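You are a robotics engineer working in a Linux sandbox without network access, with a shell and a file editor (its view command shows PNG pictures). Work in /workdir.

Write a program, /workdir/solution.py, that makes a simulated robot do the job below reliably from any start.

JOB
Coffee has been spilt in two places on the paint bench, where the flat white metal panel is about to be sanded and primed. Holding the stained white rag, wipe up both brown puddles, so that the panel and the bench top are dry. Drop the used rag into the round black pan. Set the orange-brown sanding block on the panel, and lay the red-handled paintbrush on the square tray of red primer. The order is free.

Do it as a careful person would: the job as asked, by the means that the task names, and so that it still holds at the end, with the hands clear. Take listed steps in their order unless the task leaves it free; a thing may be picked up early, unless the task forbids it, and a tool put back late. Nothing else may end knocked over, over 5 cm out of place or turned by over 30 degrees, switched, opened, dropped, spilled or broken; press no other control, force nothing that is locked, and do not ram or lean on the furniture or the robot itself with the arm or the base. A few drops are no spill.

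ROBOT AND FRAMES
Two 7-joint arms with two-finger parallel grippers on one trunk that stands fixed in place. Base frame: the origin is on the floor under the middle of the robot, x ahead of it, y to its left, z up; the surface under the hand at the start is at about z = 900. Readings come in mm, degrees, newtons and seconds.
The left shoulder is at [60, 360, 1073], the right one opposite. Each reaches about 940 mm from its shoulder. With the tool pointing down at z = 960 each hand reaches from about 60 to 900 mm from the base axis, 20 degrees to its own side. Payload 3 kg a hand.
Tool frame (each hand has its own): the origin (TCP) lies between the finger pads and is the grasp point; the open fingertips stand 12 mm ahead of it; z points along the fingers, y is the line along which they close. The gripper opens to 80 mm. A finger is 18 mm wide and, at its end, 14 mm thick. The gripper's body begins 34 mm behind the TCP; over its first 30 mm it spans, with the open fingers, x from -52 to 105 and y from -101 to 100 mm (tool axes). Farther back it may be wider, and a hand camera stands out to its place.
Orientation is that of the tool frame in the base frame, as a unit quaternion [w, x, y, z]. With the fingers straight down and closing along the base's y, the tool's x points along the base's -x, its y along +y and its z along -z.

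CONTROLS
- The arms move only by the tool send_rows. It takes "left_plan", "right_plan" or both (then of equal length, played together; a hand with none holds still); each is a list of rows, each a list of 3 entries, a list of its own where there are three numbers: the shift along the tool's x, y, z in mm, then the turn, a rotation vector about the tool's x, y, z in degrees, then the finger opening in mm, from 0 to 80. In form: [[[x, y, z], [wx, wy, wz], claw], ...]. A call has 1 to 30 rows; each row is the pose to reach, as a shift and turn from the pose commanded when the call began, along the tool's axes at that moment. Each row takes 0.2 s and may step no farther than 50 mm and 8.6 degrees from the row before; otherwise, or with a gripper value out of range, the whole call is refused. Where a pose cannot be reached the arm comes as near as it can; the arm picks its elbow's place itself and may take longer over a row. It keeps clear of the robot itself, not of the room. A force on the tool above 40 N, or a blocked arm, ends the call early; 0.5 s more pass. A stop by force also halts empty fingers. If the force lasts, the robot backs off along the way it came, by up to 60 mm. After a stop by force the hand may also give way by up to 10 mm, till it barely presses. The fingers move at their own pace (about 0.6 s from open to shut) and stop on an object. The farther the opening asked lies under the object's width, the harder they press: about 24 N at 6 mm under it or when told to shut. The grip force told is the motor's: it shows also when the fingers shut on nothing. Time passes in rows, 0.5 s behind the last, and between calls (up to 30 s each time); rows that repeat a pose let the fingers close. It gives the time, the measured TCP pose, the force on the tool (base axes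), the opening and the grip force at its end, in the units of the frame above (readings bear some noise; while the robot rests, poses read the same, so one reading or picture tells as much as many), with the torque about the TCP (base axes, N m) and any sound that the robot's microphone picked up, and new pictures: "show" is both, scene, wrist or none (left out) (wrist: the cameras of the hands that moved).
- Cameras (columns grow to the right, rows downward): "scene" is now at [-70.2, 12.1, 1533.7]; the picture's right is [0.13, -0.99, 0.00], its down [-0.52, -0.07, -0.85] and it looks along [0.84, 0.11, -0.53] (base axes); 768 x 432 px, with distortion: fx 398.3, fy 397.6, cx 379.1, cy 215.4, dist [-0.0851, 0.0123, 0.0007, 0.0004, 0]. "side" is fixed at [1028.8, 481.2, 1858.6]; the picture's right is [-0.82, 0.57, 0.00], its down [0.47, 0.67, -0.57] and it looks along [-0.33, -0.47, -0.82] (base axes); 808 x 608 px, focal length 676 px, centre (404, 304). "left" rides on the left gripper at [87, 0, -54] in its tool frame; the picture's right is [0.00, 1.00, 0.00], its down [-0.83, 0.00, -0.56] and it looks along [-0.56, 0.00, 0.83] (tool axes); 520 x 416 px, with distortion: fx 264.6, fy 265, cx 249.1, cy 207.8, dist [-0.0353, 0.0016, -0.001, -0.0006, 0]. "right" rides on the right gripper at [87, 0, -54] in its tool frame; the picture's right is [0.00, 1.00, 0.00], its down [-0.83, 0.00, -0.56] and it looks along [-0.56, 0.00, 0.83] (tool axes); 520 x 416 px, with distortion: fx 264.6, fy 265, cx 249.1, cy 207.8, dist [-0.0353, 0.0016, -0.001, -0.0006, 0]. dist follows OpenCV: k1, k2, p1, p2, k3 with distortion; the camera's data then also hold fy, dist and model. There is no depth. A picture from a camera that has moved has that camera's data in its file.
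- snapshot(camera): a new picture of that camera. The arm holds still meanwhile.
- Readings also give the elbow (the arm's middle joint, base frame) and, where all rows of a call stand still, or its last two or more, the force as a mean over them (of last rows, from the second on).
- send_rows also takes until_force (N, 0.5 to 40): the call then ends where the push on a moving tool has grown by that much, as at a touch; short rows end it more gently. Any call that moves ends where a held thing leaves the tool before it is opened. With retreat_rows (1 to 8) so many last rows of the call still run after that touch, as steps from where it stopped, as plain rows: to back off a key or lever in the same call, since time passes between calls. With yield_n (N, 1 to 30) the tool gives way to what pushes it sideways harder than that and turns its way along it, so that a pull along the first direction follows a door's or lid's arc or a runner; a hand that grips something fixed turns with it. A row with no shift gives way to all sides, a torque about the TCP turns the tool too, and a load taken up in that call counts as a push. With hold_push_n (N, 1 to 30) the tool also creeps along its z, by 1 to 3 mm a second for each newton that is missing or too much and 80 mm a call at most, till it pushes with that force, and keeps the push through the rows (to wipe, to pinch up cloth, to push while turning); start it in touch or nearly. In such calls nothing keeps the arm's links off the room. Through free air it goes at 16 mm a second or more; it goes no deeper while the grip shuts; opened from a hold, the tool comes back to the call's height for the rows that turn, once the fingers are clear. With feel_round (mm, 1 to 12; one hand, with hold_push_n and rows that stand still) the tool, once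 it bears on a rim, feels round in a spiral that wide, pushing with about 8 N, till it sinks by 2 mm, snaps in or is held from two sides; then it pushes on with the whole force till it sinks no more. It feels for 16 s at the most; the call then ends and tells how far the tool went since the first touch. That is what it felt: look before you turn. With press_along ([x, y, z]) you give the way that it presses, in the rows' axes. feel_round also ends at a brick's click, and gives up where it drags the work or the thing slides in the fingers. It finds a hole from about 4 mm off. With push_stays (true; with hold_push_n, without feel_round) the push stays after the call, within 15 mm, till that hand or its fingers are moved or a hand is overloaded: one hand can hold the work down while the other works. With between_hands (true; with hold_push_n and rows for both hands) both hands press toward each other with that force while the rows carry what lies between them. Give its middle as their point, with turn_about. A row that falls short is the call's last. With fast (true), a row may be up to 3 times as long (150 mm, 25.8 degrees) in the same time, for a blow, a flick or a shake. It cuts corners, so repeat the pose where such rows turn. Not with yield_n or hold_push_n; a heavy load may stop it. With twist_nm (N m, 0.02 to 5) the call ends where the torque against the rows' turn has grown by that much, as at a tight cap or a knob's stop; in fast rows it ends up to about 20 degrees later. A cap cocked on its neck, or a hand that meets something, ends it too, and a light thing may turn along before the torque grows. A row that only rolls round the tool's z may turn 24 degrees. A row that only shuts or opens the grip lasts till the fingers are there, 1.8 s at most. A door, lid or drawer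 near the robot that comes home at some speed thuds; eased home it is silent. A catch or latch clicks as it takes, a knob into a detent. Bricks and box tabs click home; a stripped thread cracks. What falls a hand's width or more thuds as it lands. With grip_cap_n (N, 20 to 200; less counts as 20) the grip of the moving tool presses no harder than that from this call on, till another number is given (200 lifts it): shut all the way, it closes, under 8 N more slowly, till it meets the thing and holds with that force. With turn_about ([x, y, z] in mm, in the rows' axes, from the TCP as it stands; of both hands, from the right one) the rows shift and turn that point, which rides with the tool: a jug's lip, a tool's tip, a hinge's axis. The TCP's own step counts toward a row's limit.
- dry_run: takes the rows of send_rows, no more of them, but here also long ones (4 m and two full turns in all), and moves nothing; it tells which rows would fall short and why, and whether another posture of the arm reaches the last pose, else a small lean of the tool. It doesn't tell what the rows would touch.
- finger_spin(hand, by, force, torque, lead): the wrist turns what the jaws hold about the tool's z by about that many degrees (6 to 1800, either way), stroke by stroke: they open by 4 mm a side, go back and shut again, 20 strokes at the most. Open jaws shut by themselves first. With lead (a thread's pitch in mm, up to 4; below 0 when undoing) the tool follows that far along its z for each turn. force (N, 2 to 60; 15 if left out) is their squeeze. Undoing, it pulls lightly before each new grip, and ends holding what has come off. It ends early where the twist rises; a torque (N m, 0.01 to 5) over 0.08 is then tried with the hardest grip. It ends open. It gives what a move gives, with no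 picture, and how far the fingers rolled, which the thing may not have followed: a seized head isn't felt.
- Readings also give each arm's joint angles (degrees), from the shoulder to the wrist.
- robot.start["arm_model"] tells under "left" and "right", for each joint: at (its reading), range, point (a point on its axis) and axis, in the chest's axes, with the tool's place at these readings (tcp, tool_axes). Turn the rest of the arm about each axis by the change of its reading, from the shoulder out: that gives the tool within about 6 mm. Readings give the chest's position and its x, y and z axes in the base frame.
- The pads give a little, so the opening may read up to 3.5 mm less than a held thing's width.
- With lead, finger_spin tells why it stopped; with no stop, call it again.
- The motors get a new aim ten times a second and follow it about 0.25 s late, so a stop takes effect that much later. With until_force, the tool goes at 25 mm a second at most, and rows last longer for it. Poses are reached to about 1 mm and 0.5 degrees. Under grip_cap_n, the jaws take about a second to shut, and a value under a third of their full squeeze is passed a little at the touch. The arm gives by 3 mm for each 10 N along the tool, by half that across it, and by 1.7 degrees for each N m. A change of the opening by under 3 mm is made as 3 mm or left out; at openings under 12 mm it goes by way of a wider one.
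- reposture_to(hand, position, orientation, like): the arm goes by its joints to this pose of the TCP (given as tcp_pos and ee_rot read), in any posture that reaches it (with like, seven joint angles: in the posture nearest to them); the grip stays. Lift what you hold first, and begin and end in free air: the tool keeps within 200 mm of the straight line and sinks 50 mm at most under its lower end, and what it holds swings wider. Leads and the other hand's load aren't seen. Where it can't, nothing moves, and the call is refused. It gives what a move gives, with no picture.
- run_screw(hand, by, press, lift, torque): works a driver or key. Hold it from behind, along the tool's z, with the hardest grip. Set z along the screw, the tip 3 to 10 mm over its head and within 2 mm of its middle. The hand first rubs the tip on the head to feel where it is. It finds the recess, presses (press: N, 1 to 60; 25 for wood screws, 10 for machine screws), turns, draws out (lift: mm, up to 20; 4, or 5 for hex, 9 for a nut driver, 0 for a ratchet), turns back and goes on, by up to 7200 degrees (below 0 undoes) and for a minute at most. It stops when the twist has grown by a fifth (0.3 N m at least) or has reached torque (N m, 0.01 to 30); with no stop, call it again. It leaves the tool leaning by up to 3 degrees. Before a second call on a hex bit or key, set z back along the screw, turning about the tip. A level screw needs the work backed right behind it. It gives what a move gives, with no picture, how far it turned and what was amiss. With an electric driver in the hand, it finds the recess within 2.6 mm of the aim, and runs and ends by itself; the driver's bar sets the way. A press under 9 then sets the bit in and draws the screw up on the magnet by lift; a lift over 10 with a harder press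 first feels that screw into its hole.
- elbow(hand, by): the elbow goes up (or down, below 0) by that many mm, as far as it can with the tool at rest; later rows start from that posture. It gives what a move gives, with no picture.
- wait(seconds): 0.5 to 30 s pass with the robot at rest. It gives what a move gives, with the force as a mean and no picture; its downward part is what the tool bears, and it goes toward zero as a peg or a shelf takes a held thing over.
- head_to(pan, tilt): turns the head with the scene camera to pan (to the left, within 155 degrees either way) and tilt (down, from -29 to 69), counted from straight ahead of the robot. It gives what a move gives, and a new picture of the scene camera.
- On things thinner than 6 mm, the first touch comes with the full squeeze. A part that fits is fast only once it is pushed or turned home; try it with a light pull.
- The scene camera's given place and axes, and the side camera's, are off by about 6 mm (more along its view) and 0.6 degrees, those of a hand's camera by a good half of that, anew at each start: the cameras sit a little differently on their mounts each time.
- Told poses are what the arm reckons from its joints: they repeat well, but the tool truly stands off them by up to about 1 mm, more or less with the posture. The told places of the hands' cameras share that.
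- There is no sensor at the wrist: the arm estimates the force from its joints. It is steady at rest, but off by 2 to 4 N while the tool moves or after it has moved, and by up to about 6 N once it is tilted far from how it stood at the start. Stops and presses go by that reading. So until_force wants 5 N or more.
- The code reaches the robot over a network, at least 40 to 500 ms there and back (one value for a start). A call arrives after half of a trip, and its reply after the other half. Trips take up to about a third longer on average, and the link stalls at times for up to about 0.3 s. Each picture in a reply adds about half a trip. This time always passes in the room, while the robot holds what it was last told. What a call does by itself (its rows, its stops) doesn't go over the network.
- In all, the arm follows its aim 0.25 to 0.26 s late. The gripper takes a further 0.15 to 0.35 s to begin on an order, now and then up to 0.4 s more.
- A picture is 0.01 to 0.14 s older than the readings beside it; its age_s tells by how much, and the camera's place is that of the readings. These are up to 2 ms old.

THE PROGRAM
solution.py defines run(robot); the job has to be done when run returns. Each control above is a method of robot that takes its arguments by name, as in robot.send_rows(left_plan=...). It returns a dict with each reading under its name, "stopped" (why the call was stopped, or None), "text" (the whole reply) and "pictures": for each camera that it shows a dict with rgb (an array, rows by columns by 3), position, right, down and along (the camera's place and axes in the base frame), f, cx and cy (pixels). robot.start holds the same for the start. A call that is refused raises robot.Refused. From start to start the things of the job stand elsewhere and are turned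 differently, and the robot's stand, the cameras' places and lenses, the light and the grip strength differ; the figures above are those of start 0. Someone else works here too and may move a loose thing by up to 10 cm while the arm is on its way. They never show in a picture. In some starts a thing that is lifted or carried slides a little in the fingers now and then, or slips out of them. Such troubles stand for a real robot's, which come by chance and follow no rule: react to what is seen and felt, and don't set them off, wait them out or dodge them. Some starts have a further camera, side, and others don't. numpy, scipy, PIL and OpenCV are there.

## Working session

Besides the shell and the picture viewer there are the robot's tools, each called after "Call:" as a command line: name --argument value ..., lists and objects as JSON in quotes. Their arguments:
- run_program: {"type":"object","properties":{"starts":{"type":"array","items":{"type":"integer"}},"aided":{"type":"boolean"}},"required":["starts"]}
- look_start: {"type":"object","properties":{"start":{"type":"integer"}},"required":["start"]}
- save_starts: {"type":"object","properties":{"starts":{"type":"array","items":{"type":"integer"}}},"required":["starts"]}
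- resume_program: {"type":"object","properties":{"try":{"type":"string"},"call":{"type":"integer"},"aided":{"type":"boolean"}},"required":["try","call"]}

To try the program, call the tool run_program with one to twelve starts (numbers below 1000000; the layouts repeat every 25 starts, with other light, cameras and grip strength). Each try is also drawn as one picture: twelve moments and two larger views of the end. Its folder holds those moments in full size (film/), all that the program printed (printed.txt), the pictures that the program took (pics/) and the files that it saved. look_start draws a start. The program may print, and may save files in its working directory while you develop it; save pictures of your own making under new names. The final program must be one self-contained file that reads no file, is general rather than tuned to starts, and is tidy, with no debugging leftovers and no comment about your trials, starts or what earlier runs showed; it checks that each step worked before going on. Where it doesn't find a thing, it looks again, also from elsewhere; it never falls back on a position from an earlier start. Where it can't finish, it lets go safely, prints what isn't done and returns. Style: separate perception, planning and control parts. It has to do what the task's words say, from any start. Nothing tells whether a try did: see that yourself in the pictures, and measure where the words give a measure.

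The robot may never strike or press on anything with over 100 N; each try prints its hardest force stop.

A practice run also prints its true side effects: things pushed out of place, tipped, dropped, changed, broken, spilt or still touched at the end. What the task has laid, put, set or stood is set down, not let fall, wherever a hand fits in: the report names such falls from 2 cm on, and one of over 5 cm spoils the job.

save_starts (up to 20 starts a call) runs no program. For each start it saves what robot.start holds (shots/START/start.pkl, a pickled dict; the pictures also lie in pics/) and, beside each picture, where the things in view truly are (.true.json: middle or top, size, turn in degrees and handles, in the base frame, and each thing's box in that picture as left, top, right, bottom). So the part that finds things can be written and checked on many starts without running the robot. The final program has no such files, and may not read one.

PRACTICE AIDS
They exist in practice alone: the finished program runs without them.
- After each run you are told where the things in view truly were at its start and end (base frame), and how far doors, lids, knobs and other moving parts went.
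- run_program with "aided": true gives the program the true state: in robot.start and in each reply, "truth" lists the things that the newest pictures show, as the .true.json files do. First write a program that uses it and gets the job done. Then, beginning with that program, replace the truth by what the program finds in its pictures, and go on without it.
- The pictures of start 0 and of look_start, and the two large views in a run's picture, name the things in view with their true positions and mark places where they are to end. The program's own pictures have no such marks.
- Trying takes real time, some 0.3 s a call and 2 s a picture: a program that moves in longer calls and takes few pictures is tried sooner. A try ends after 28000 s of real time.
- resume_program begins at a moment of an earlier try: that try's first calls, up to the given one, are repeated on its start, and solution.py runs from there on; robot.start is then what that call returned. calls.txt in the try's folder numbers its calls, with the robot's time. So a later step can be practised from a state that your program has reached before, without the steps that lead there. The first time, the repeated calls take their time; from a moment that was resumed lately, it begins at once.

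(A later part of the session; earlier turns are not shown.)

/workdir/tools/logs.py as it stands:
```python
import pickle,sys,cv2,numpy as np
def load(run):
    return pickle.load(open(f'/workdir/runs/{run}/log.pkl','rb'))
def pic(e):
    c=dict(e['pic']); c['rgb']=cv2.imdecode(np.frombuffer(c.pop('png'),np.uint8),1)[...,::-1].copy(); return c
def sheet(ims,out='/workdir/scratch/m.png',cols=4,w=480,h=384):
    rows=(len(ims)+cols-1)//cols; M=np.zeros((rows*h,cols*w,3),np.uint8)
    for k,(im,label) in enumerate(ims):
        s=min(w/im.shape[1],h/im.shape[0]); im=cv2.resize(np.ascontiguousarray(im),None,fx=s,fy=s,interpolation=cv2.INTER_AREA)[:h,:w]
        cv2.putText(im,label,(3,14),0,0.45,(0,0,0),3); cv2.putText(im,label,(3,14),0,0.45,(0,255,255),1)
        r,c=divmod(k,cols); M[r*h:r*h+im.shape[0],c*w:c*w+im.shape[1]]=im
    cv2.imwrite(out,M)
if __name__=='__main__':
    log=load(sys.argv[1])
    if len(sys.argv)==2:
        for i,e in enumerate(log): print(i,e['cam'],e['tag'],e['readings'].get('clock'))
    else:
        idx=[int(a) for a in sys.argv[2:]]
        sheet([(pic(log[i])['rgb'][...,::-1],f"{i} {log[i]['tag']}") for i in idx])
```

Call:
run_program --starts '[259,260,261,262,263,265,266,267,268,269,270,271]'

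```text
start 259: the program ran to its end; ended at 357 s after 127 calls; force stops 0; side effects: none; picture: runs/041_start259/film.png
truly, at the start (base frame, mm): shop rag middle [721.0, -298.0, 901.0], its own corners [[698.0, -175.0, 901.0], [599.0, -320.0, 901.0], [743.0, -416.0, 903.0], [843.0, -278.0, 901.0]], 100% lying open; oil drain pan middle [537.0, -198.0, 930.0], turned 45.0 degrees; sanding block middle [926.0, 494.0, 915.0], turned 28.0 degrees; trailer door patch middle [544.0, 64.0, 906.0], turned -135.0 degrees; paint brush middle [689.0, 295.0, 908.0], turned -67.0 degrees; primer tray middle [841.0, 191.0, 908.0], turned 45.0 degrees
truly, at the end (base frame, mm): shop rag middle [532.0, -200.0, 924.0], its own corners [[455.0, -214.0, 954.0], [528.0, -179.0, 914.0], [571.0, -234.0, 905.0], [556.0, -196.0, 905.0]], 29% lying open; oil drain pan middle [537.0, -198.0, 930.0], turned 45.0 degrees; sanding block middle [544.0, 60.0, 927.0], turned 45.0 degrees; trailer door patch middle [544.0, 64.0, 906.0], turned -135.0 degrees; paint brush middle [845.0, 192.0, 923.0], turned -150.0 degrees; primer tray middle [841.0, 191.0, 908.0], turned 45.0 degrees
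truly, parts that move: spray gun trigger turns from 0 (shut) to 22 (open) degrees: -0 at the start, -0 to -0 on the way, -0 at the end; paint mixer lid turns from 0 (shut) to 100 (open) degrees: -0 at the start, -0 to -0 on the way, -0 at the end; paint mixer timer dial turns from 0 (shut) to 180 (open) degrees: 0 at the start, 0 to 0 on the way, 0 at the end; paint bench buckle drawer slides from 0 (shut) to 359 (open) mm: 0 at the start, 0 to 0 on the way, 0 at the end
The job is done.

start 260: the program ran to its end; ended at 417 s after 154 calls; force stops 0; side effects: none; picture: runs/041_start260/film.png
truly, at the start (base frame, mm): shop rag middle [970.0, -251.0, 901.0], its own corners [[867.0, -180.0, 901.0], [900.0, -353.0, 901.0], [1070.0, -319.0, 903.0], [1042.0, -151.0, 901.0]], 100% lying open; oil drain pan middle [770.0, -310.0, 930.0], turned 90.0 degrees; sanding block middle [733.0, 458.0, 915.0], turned 146.0 degrees; trailer door patch middle [590.0, -120.0, 906.0], turned -90.0 degrees; paint brush middle [539.0, 391.0, 908.0], turned -58.0 degrees; primer tray middle [710.0, 180.0, 908.0], turned 90.0 degrees; sealed enamel can middle [590.0, 600.0, 950.0], turned -90.0 degrees
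truly, at the end (base frame, mm): shop rag middle [755.0, -337.0, 925.0], its own corners [[732.0, -347.0, 908.0], [749.0, -339.0, 905.0], [765.0, -299.0, 905.0], [794.0, -324.0, 905.0]], 26% lying open; oil drain pan middle [770.0, -310.0, 930.0], turned 90.0 degrees; sanding block middle [591.0, -121.0, 927.0], turned 90.0 degrees; trailer door patch middle [590.0, -120.0, 906.0], turned -90.0 degrees; paint brush middle [710.0, 183.0, 923.0], turned -89.0 degrees; primer tray middle [710.0, 180.0, 908.0], turned 90.0 degrees
truly, parts that move: spray gun trigger turns from 0 (shut) to 22 (open) degrees: -0 at the start, -0 to -0 on the way, -0 at the end; paint mixer lid turns from 0 (shut) to 100 (open) degrees: -0 at the start, -0 to -0 on the way, -0 at the end; paint mixer timer dial turns from 0 (shut) to 180 (open) degrees: 0 at the start, 0 to 0 on the way, 0 at the end; paint bench disc drawer slides from 0 (shut) to 359 (open) mm: 0 at the start, 0 to 0 on the way, 0 at the end; paint bench buckle drawer slides from 0 (shut) to 359 (open) mm: 0 at the start, 0 to 0 on the way, 0 at the end
The job is done.

start 261: the program ran to its end; ended at 361 s after 143 calls; force stops 0; side effects: none; picture: runs/041_start261/film.png
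truly, at the start (base frame, mm): shop rag middle [756.0, -333.0, 901.0], its own corners [[734.0, -210.0, 901.0], [634.0, -356.0, 901.0], [779.0, -452.0, 903.0], [878.0, -314.0, 901.0]], 100% lying open; oil drain pan middle [573.0, -233.0, 930.0], turned 45.0 degrees; sanding block middle [946.0, 501.0, 915.0], turned 49.0 degrees; trailer door patch middle [580.0, 28.0, 906.0], turned -135.0 degrees; paint brush middle [716.0, 271.0, 908.0], turned 18.0 degrees; primer tray middle [877.0, 155.0, 908.0], turned 45.0 degrees
truly, at the end (base frame, mm): shop rag middle [563.0, -244.0, 921.0], its own corners [[517.0, -217.0, 905.0], [556.0, -235.0, 905.0], [574.0, -307.0, 905.0], [568.0, -208.0, 905.0]], 28% lying open; oil drain pan middle [573.0, -233.0, 930.0], turned 45.0 degrees; sanding block middle [582.0, 25.0, 927.0], turned 46.0 degrees; trailer door patch middle [580.0, 28.0, 906.0], turned -135.0 degrees; paint brush middle [880.0, 157.0, 923.0], turned 166.0 degrees; primer tray middle [877.0, 155.0, 908.0], turned 45.0 degrees
truly, parts that move: spray gun trigger turns from 0 (shut) to 22 (open) degrees: -0 at the start, -0 to -0 on the way, -0 at the end; paint mixer lid turns from 0 (shut) to 100 (open) degrees: -0 at the start, -0 to -0 on the way, -0 at the end; paint mixer timer dial turns from 0 (shut) to 180 (open) degrees: 0 at the start, 0 to 0 on the way, 0 at the end
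The job is done.

start 262: the program ran to its end; ended at 486 s after 174 calls; force stops 0; side effects: none; picture: runs/041_start262/film.png
truly, at the start (base frame, mm): shop rag middle [756.0, -333.0, 901.0], its own corners [[734.0, -210.0, 901.0], [634.0, -356.0, 901.0], [779.0, -452.0, 903.0], [878.0, -314.0, 901.0]], 100% lying open; oil drain pan middle [573.0, -233.0, 930.0], turned 45.0 degrees; sanding block middle [904.0, 485.0, 915.0], turned 94.0 degrees; trailer door patch middle [580.0, 28.0, 906.0], turned -135.0 degrees; paint brush middle [721.0, 237.0, 908.0], turned -89.0 degrees; primer tray middle [877.0, 155.0, 908.0], turned 45.0 degrees
truly, at the end (base frame, mm): shop rag middle [572.0, -230.0, 925.0], its own corners [[623.0, -209.0, 905.0], [600.0, -187.0, 905.0], [514.0, -218.0, 905.0], [521.0, -232.0, 905.0]], 26% lying open; oil drain pan middle [573.0, -233.0, 930.0], turned 45.0 degrees; sanding block middle [578.0, 26.0, 927.0], turned 45.0 degrees; trailer door patch middle [580.0, 28.0, 906.0], turned -135.0 degrees; paint brush middle [883.0, 154.0, 923.0], turned 179.0 degrees; primer tray middle [877.0, 155.0, 908.0], turned 45.0 degrees
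truly, parts that move: spray gun trigger turns from 0 (shut) to 22 (open) degrees: -0 at the start, -0 to -0 on the way, -0 at the end; paint mixer timer dial turns from 0 (shut) to 180 (open) degrees: 0 at the start, 0 to 0 on the way, 0 at the end; paint mixer lid turns from 0 (shut) to 100 (open) degrees: -0 at the start, -0 to -0 on the way, -0 at the end; paint bench disc drawer slides from 0 (shut) to 359 (open) mm: 0 at the start, 0 to 0 on the way, 0 at the end; paint bench buckle drawer slides from 0 (shut) to 359 (open) mm: 0 at the start, 0 to 0 on the way, 0 at the end
Setback: the paintbrush is not in the fingers
Setback: the fingers met something on their way down to the paintbrush
The job is done.

start 263: the program ran to its end; ended at 341 s after 138 calls; force stops 0; side effects: none; picture: runs/041_start263/film.png
truly, at the start (base frame, mm): shop rag middle [721.0, -227.0, 901.0], its own corners [[698.0, -104.0, 901.0], [599.0, -250.0, 901.0], [743.0, -346.0, 903.0], [843.0, -208.0, 901.0]], 100% lying open; oil drain pan middle [537.0, -127.0, 930.0], turned 45.0 degrees; sanding block middle [902.0, 500.0, 915.0], turned -145.0 degrees; trailer door patch middle [545.0, 134.0, 906.0], turned -135.0 degrees; paint brush middle [708.0, 329.0, 908.0], turned -140.0 degrees; primer tray middle [842.0, 261.0, 908.0], turned 45.0 degrees
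truly, at the end (base frame, mm): shop rag middle [533.0, -130.0, 924.0], its own corners [[466.0, -124.0, 907.0], [529.0, -136.0, 914.0], [551.0, -139.0, 905.0], [470.0, -126.0, 905.0]], 30% lying open; oil drain pan middle [537.0, -127.0, 930.0], turned 45.0 degrees; sanding block middle [546.0, 136.0, 927.0], turned -135.0 degrees; trailer door patch middle [545.0, 134.0, 906.0], turned -135.0 degrees; paint brush middle [844.0, 265.0, 923.0], turned -136.0 degrees; primer tray middle [842.0, 261.0, 908.0], turned 45.0 degrees
truly, parts that move: spray gun trigger turns from 0 (shut) to 22 (open) degrees: -0 at the start, -0 to -0 on the way, -0 at the end; paint mixer lid turns from 0 (shut) to 100 (open) degrees: -0 at the start, -0 to -0 on the way, -0 at the end; paint mixer timer dial turns from 0 (shut) to 180 (open) degrees: 0 at the start, 0 to 0 on the way, 0 at the end; paint bench buckle drawer slides from 0 (shut) to 359 (open) mm: 0 at the start, 0 to 0 on the way, 0 at the end
Setback: the sanding block is not in the fingers
The job is done.

start 265: the program ran to its end; ended at 359 s after 126 calls; force stops 0; side effects: none; picture: runs/041_start265/film.png
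truly, at the start (base frame, mm): shop rag middle [756.0, -263.0, 901.0], its own corners [[734.0, -139.0, 901.0], [634.0, -285.0, 901.0], [779.0, -381.0, 903.0], [878.0, -243.0, 901.0]], 100% lying open; oil drain pan middle [573.0, -163.0, 930.0], turned 45.0 degrees; sanding block middle [926.0, 529.0, 915.0], turned 179.0 degrees; trailer door patch middle [580.0, 99.0, 906.0], turned -135.0 degrees; paint brush middle [725.0, 327.0, 908.0], turned -157.0 degrees; primer tray middle [877.0, 226.0, 908.0], turned 45.0 degrees
truly, at the end (base frame, mm): shop rag middle [563.0, -157.0, 926.0], its own corners [[528.0, -199.0, 905.0], [615.0, -152.0, 905.0], [543.0, -145.0, 905.0], [519.0, -197.0, 905.0]], 27% lying open; oil drain pan middle [573.0, -163.0, 930.0], turned 45.0 degrees; sanding block middle [590.0, 102.0, 927.0], turned -150.0 degrees; trailer door patch middle [580.0, 99.0, 906.0], turned -135.0 degrees; paint brush middle [882.0, 228.0, 923.0], turned -165.0 degrees; primer tray middle [877.0, 226.0, 908.0], turned 45.0 degrees
truly, parts that move: spray gun trigger turns from 0 (shut) to 22 (open) degrees: -0 at the start, -0 to -0 on the way, -0 at the end; paint mixer lid turns from 0 (shut) to 100 (open) degrees: -0 at the start, -0 to -0 on the way, -0 at the end; paint mixer timer dial turns from 0 (shut) to 180 (open) degrees: 0 at the start, 0 to 0 on the way, 0 at the end; paint bench buckle drawer slides from 0 (shut) to 359 (open) mm: 0 at the start, 0 to 0 on the way, 0 at the end; paint bench disc drawer slides from 0 (shut) to 359 (open) mm: 0 at the start, 0 to 0 on the way, 0 at the end
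The job is done.

start 266: the program ran to its end; ended at 345 s after 143 calls; force stops 0; side effects: none; picture: runs/041_start266/film.png
truly, at the start (base frame, mm): shop rag middle [721.0, -298.0, 901.0], its own corners [[698.0, -175.0, 901.0], [599.0, -320.0, 901.0], [743.0, -417.0, 903.0], [843.0, -278.0, 901.0]], 100% lying open; oil drain pan middle [537.0, -198.0, 930.0], turned 45.0 degrees; sanding block middle [951.0, 317.0, 915.0], turned 179.0 degrees; trailer door patch middle [544.0, 64.0, 906.0], turned -135.0 degrees; paint brush middle [708.0, 286.0, 908.0], turned 106.0 degrees; primer tray middle [841.0, 191.0, 908.0], turned 45.0 degrees
truly, at the end (base frame, mm): shop rag middle [530.0, -191.0, 924.0], its own corners [[472.0, -190.0, 906.0], [509.0, -215.0, 905.0], [595.0, -191.0, 905.0], [539.0, -145.0, 905.0]], 26% lying open; oil drain pan middle [537.0, -198.0, 930.0], turned 45.0 degrees; sanding block middle [538.0, 61.0, 927.0], turned -135.0 degrees; trailer door patch middle [544.0, 64.0, 906.0], turned -135.0 degrees; paint brush middle [846.0, 195.0, 923.0], turned -149.0 degrees; primer tray middle [841.0, 191.0, 908.0], turned 45.0 degrees
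truly, parts that move: spray gun trigger turns from 0 (shut) to 22 (open) degrees: -0 at the start, -0 to -0 on the way, -0 at the end; paint mixer lid turns from 0 (shut) to 100 (open) degrees: -0 at the start, -0 to -0 on the way, -0 at the end; paint mixer timer dial turns from 0 (shut) to 180 (open) degrees: 0 at the start, 0 to 0 on the way, 0 at the end
The job is done.

start 267: the program ran to its end; ended at 377 s after 137 calls; force stops 0; side effects: none; picture: runs/041_start267/film.png
truly, at the start (base frame, mm): shop rag middle [756.0, -263.0, 901.0], its own corners [[734.0, -139.0, 901.0], [634.0, -285.0, 901.0], [779.0, -381.0, 903.0], [878.0, -243.0, 901.0]], 100% lying open; oil drain pan middle [601.0, -140.0, 930.0], turned 136.0 degrees; sanding block middle [960.0, 434.0, 915.0], turned 90.0 degrees; trailer door patch middle [580.0, 99.0, 906.0], turned -135.0 degrees; paint brush middle [808.0, 439.0, 908.0], turned 43.0 degrees; primer tray middle [877.0, 226.0, 908.0], turned 45.0 degrees
truly, at the end (base frame, mm): shop rag middle [613.0, -144.0, 924.0], its own corners [[612.0, -124.0, 905.0], [666.0, -148.0, 905.0], [631.0, -84.0, 905.0], [558.0, -134.0, 910.0]], 24% lying open; oil drain pan middle [601.0, -140.0, 930.0], turned 136.0 degrees; sanding block middle [578.0, 96.0, 927.0], turned 45.0 degrees; trailer door patch middle [580.0, 99.0, 906.0], turned -135.0 degrees; paint brush middle [876.0, 225.0, 924.0], turned -1.0 degrees; primer tray middle [877.0, 226.0, 908.0], turned 45.0 degrees
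truly, parts that move: spray gun trigger turns from 0 (shut) to 22 (open) degrees: -0 at the start, -0 to -0 on the way, -0 at the end; paint mixer lid turns from 0 (shut) to 100 (open) degrees: -0 at the start, -0 to -0 on the way, -0 at the end; paint mixer timer dial turns from 0 (shut) to 180 (open) degrees: 0 at the start, 0 to 0 on the way, 0 at the end; paint bench disc drawer slides from 0 (shut) to 359 (open) mm: 0 at the start, 0 to 0 on the way, 0 at the end; paint bench buckle drawer slides from 0 (shut) to 359 (open) mm: 0 at the start, 0 to 0 on the way, 0 at the end
The job is done.

start 268: the program ran to its end; ended at 464 s after 181 calls; force stops 0; side effects: none; picture: runs/041_start268/film.png
truly, at the start (base frame, mm): shop rag middle [721.0, -298.0, 901.0], its own corners [[698.0, -175.0, 901.0], [599.0, -320.0, 901.0], [743.0, -417.0, 903.0], [843.0, -278.0, 901.0]], 100% lying open; oil drain pan middle [537.0, -198.0, 930.0], turned 45.0 degrees; sanding block middle [966.0, 471.0, 915.0], turned -143.0 degrees; trailer door patch middle [544.0, 64.0, 906.0], turned -135.0 degrees; paint brush middle [778.0, 437.0, 908.0], turned -118.0 degrees; primer tray middle [841.0, 191.0, 908.0], turned 45.0 degrees
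truly, at the end (base frame, mm): shop rag middle [541.0, -196.0, 922.0], its own corners [[461.0, -190.0, 905.0], [543.0, -207.0, 905.0], [568.0, -207.0, 905.0], [547.0, -160.0, 905.0]], 29% lying open; oil drain pan middle [537.0, -198.0, 930.0], turned 45.0 degrees; sanding block middle [544.0, 64.0, 927.0], turned -136.0 degrees; trailer door patch middle [544.0, 64.0, 906.0], turned -135.0 degrees; paint brush middle [846.0, 193.0, 923.0], turned -151.0 degrees; primer tray middle [841.0, 191.0, 908.0], turned 45.0 degrees
truly, parts that move: spray gun trigger turns from 0 (shut) to 22 (open) degrees: -0 at the start, -0 to -0 on the way, -0 at the end; paint mixer lid turns from 0 (shut) to 100 (open) degrees: -0 at the start, -0 to -0 on the way, -0 at the end; paint mixer timer dial turns from 0 (shut) to 180 (open) degrees: 0 at the start, 0 to 0 on the way, 0 at the end; paint bench disc drawer slides from 0 (shut) to 359 (open) mm: 0 at the start, 0 to 0 on the way, 0 at the end; paint bench buckle drawer slides from 0 (shut) to 359 (open) mm: 0 at the start, 0 to 0 on the way, 0 at the end
Setback: the rag is not in the fingers
The job is done.

start 269: the program ran to its end; ended at 421 s after 144 calls; force stops 0; side effects: none; picture: runs/041_start269/film.png
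truly, at the start (base frame, mm): shop rag middle [721.0, -369.0, 901.0], its own corners [[698.0, -245.0, 901.0], [599.0, -391.0, 901.0], [743.0, -487.0, 903.0], [843.0, -349.0, 901.0]], 100% lying open; oil drain pan middle [537.0, -269.0, 930.0], turned 45.0 degrees; sanding block middle [810.0, 333.0, 915.0], turned -154.0 degrees; trailer door patch middle [544.0, -7.0, 906.0], turned -135.0 degrees; paint brush middle [682.0, 221.0, 908.0], turned -27.0 degrees; primer tray middle [841.0, 120.0, 908.0], turned 45.0 degrees
truly, at the end (base frame, mm): shop rag middle [540.0, -262.0, 922.0], its own corners [[468.0, -269.0, 905.0], [504.0, -272.0, 905.0], [583.0, -320.0, 905.0], [555.0, -246.0, 905.0]], 29% lying open; oil drain pan middle [537.0, -269.0, 930.0], turned 45.0 degrees; sanding block middle [545.0, -6.0, 927.0], turned -135.0 degrees; trailer door patch middle [544.0, -7.0, 906.0], turned -135.0 degrees; paint brush middle [845.0, 121.0, 923.0], turned -149.0 degrees; primer tray middle [841.0, 120.0, 908.0], turned 45.0 degrees
truly, parts that move: spray gun trigger turns from 0 (shut) to 22 (open) degrees: -0 at the start, -0 to -0 on the way, -0 at the end; paint mixer lid turns from 0 (shut) to 100 (open) degrees: -0 at the start, -0 to -0 on the way, -0 at the end; paint mixer timer dial turns from 0 (shut) to 180 (open) degrees: 0 at the start, 0 to 0 on the way, 0 at the end
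Setback: the fingers met something on their way down to the sanding block
The job is done.

start 270: the program ran to its end; ended at 383 s after 143 calls; force stops 0; side effects: none; picture: runs/041_start270/film.png
truly, at the start (base frame, mm): shop rag middle [685.0, -333.0, 901.0], its own corners [[663.0, -210.0, 901.0], [563.0, -356.0, 901.0], [708.0, -452.0, 903.0], [807.0, -314.0, 901.0]], 100% lying open; oil drain pan middle [502.0, -233.0, 930.0], turned 45.0 degrees; sanding block middle [961.0, 261.0, 915.0], turned -107.0 degrees; trailer door patch middle [509.0, 28.0, 906.0], turned -135.0 degrees; paint brush middle [675.0, 239.0, 908.0], turned -167.0 degrees; primer tray middle [806.0, 155.0, 908.0], turned 45.0 degrees
truly, at the end (base frame, mm): shop rag middle [502.0, -250.0, 921.0], its own corners [[442.0, -257.0, 907.0], [476.0, -220.0, 905.0], [552.0, -268.0, 917.0], [504.0, -215.0, 906.0]], 31% lying open; oil drain pan middle [502.0, -233.0, 930.0], turned 45.0 degrees; sanding block middle [511.0, 29.0, 927.0], turned -135.0 degrees; trailer door patch middle [509.0, 28.0, 906.0], turned -135.0 degrees; paint brush middle [805.0, 155.0, 924.0], turned -165.0 degrees; primer tray middle [806.0, 155.0, 908.0], turned 45.0 degrees
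truly, parts that move: spray gun trigger turns from 0 (shut) to 22 (open) degrees: -0 at the start, -0 to -0 on the way, -0 at the end; paint mixer lid turns from 0 (shut) to 100 (open) degrees: -0 at the start, -0 to -0 on the way, -0 at the end; paint mixer timer dial turns from 0 (shut) to 180 (open) degrees: 0 at the start, 0 to 0 on the way, 0 at the end; paint bench disc drawer slides from 0 (shut) to 359 (open) mm: 0 at the start, 0 to 0 on the way, 0 at the end; paint bench buckle drawer slides from 0 (shut) to 359 (open) mm: 0 at the start, 0 to 0 on the way, 0 at the end
The job is done.

start 271: the program ran to its end; ended at 430 s after 145 calls; force stops 0; side effects: none; picture: runs/041_start271/film.png
truly, at the start (base frame, mm): shop rag middle [756.0, -263.0, 901.0], its own corners [[734.0, -139.0, 901.0], [634.0, -285.0, 901.0], [779.0, -381.0, 903.0], [878.0, -243.0, 901.0]], 100% lying open; oil drain pan middle [573.0, -163.0, 930.0], turned 45.0 degrees; sanding block middle [925.0, 489.0, 915.0], turned 65.0 degrees; trailer door patch middle [580.0, 99.0, 906.0], turned -135.0 degrees; paint brush middle [795.0, 380.0, 908.0], turned 118.0 degrees; primer tray middle [877.0, 226.0, 908.0], turned 45.0 degrees
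truly, at the end (base frame, mm): shop rag middle [578.0, -181.0, 923.0], its own corners [[569.0, -194.0, 905.0], [606.0, -177.0, 905.0], [609.0, -172.0, 905.0], [528.0, -189.0, 905.0]], 27% lying open; oil drain pan middle [573.0, -163.0, 930.0], turned 45.0 degrees; sanding block middle [581.0, 101.0, 927.0], turned 45.0 degrees; trailer door patch middle [580.0, 99.0, 906.0], turned -135.0 degrees; paint brush middle [871.0, 225.0, 924.0], turned -165.0 degrees; primer tray middle [877.0, 226.0, 908.0], turned 45.0 degrees
truly, parts that move: spray gun trigger turns from 0 (shut) to 22 (open) degrees: -0 at the start, -0 to -0 on the way, -0 at the end; paint mixer timer dial turns from 0 (shut) to 180 (open) degrees: 0 at the start, 0 to 0 on the way, 0 at the end; paint mixer lid turns from 0 (shut) to 100 (open) degrees: -0 at the start, -0 to -0 on the way, -0 at the end; paint bench disc drawer slides from 0 (shut) to 359 (open) mm: 0 at the start, 0 to 0 on the way, 0 at the end
Setback: the fingertips missed the sanding block
The job is done.
```

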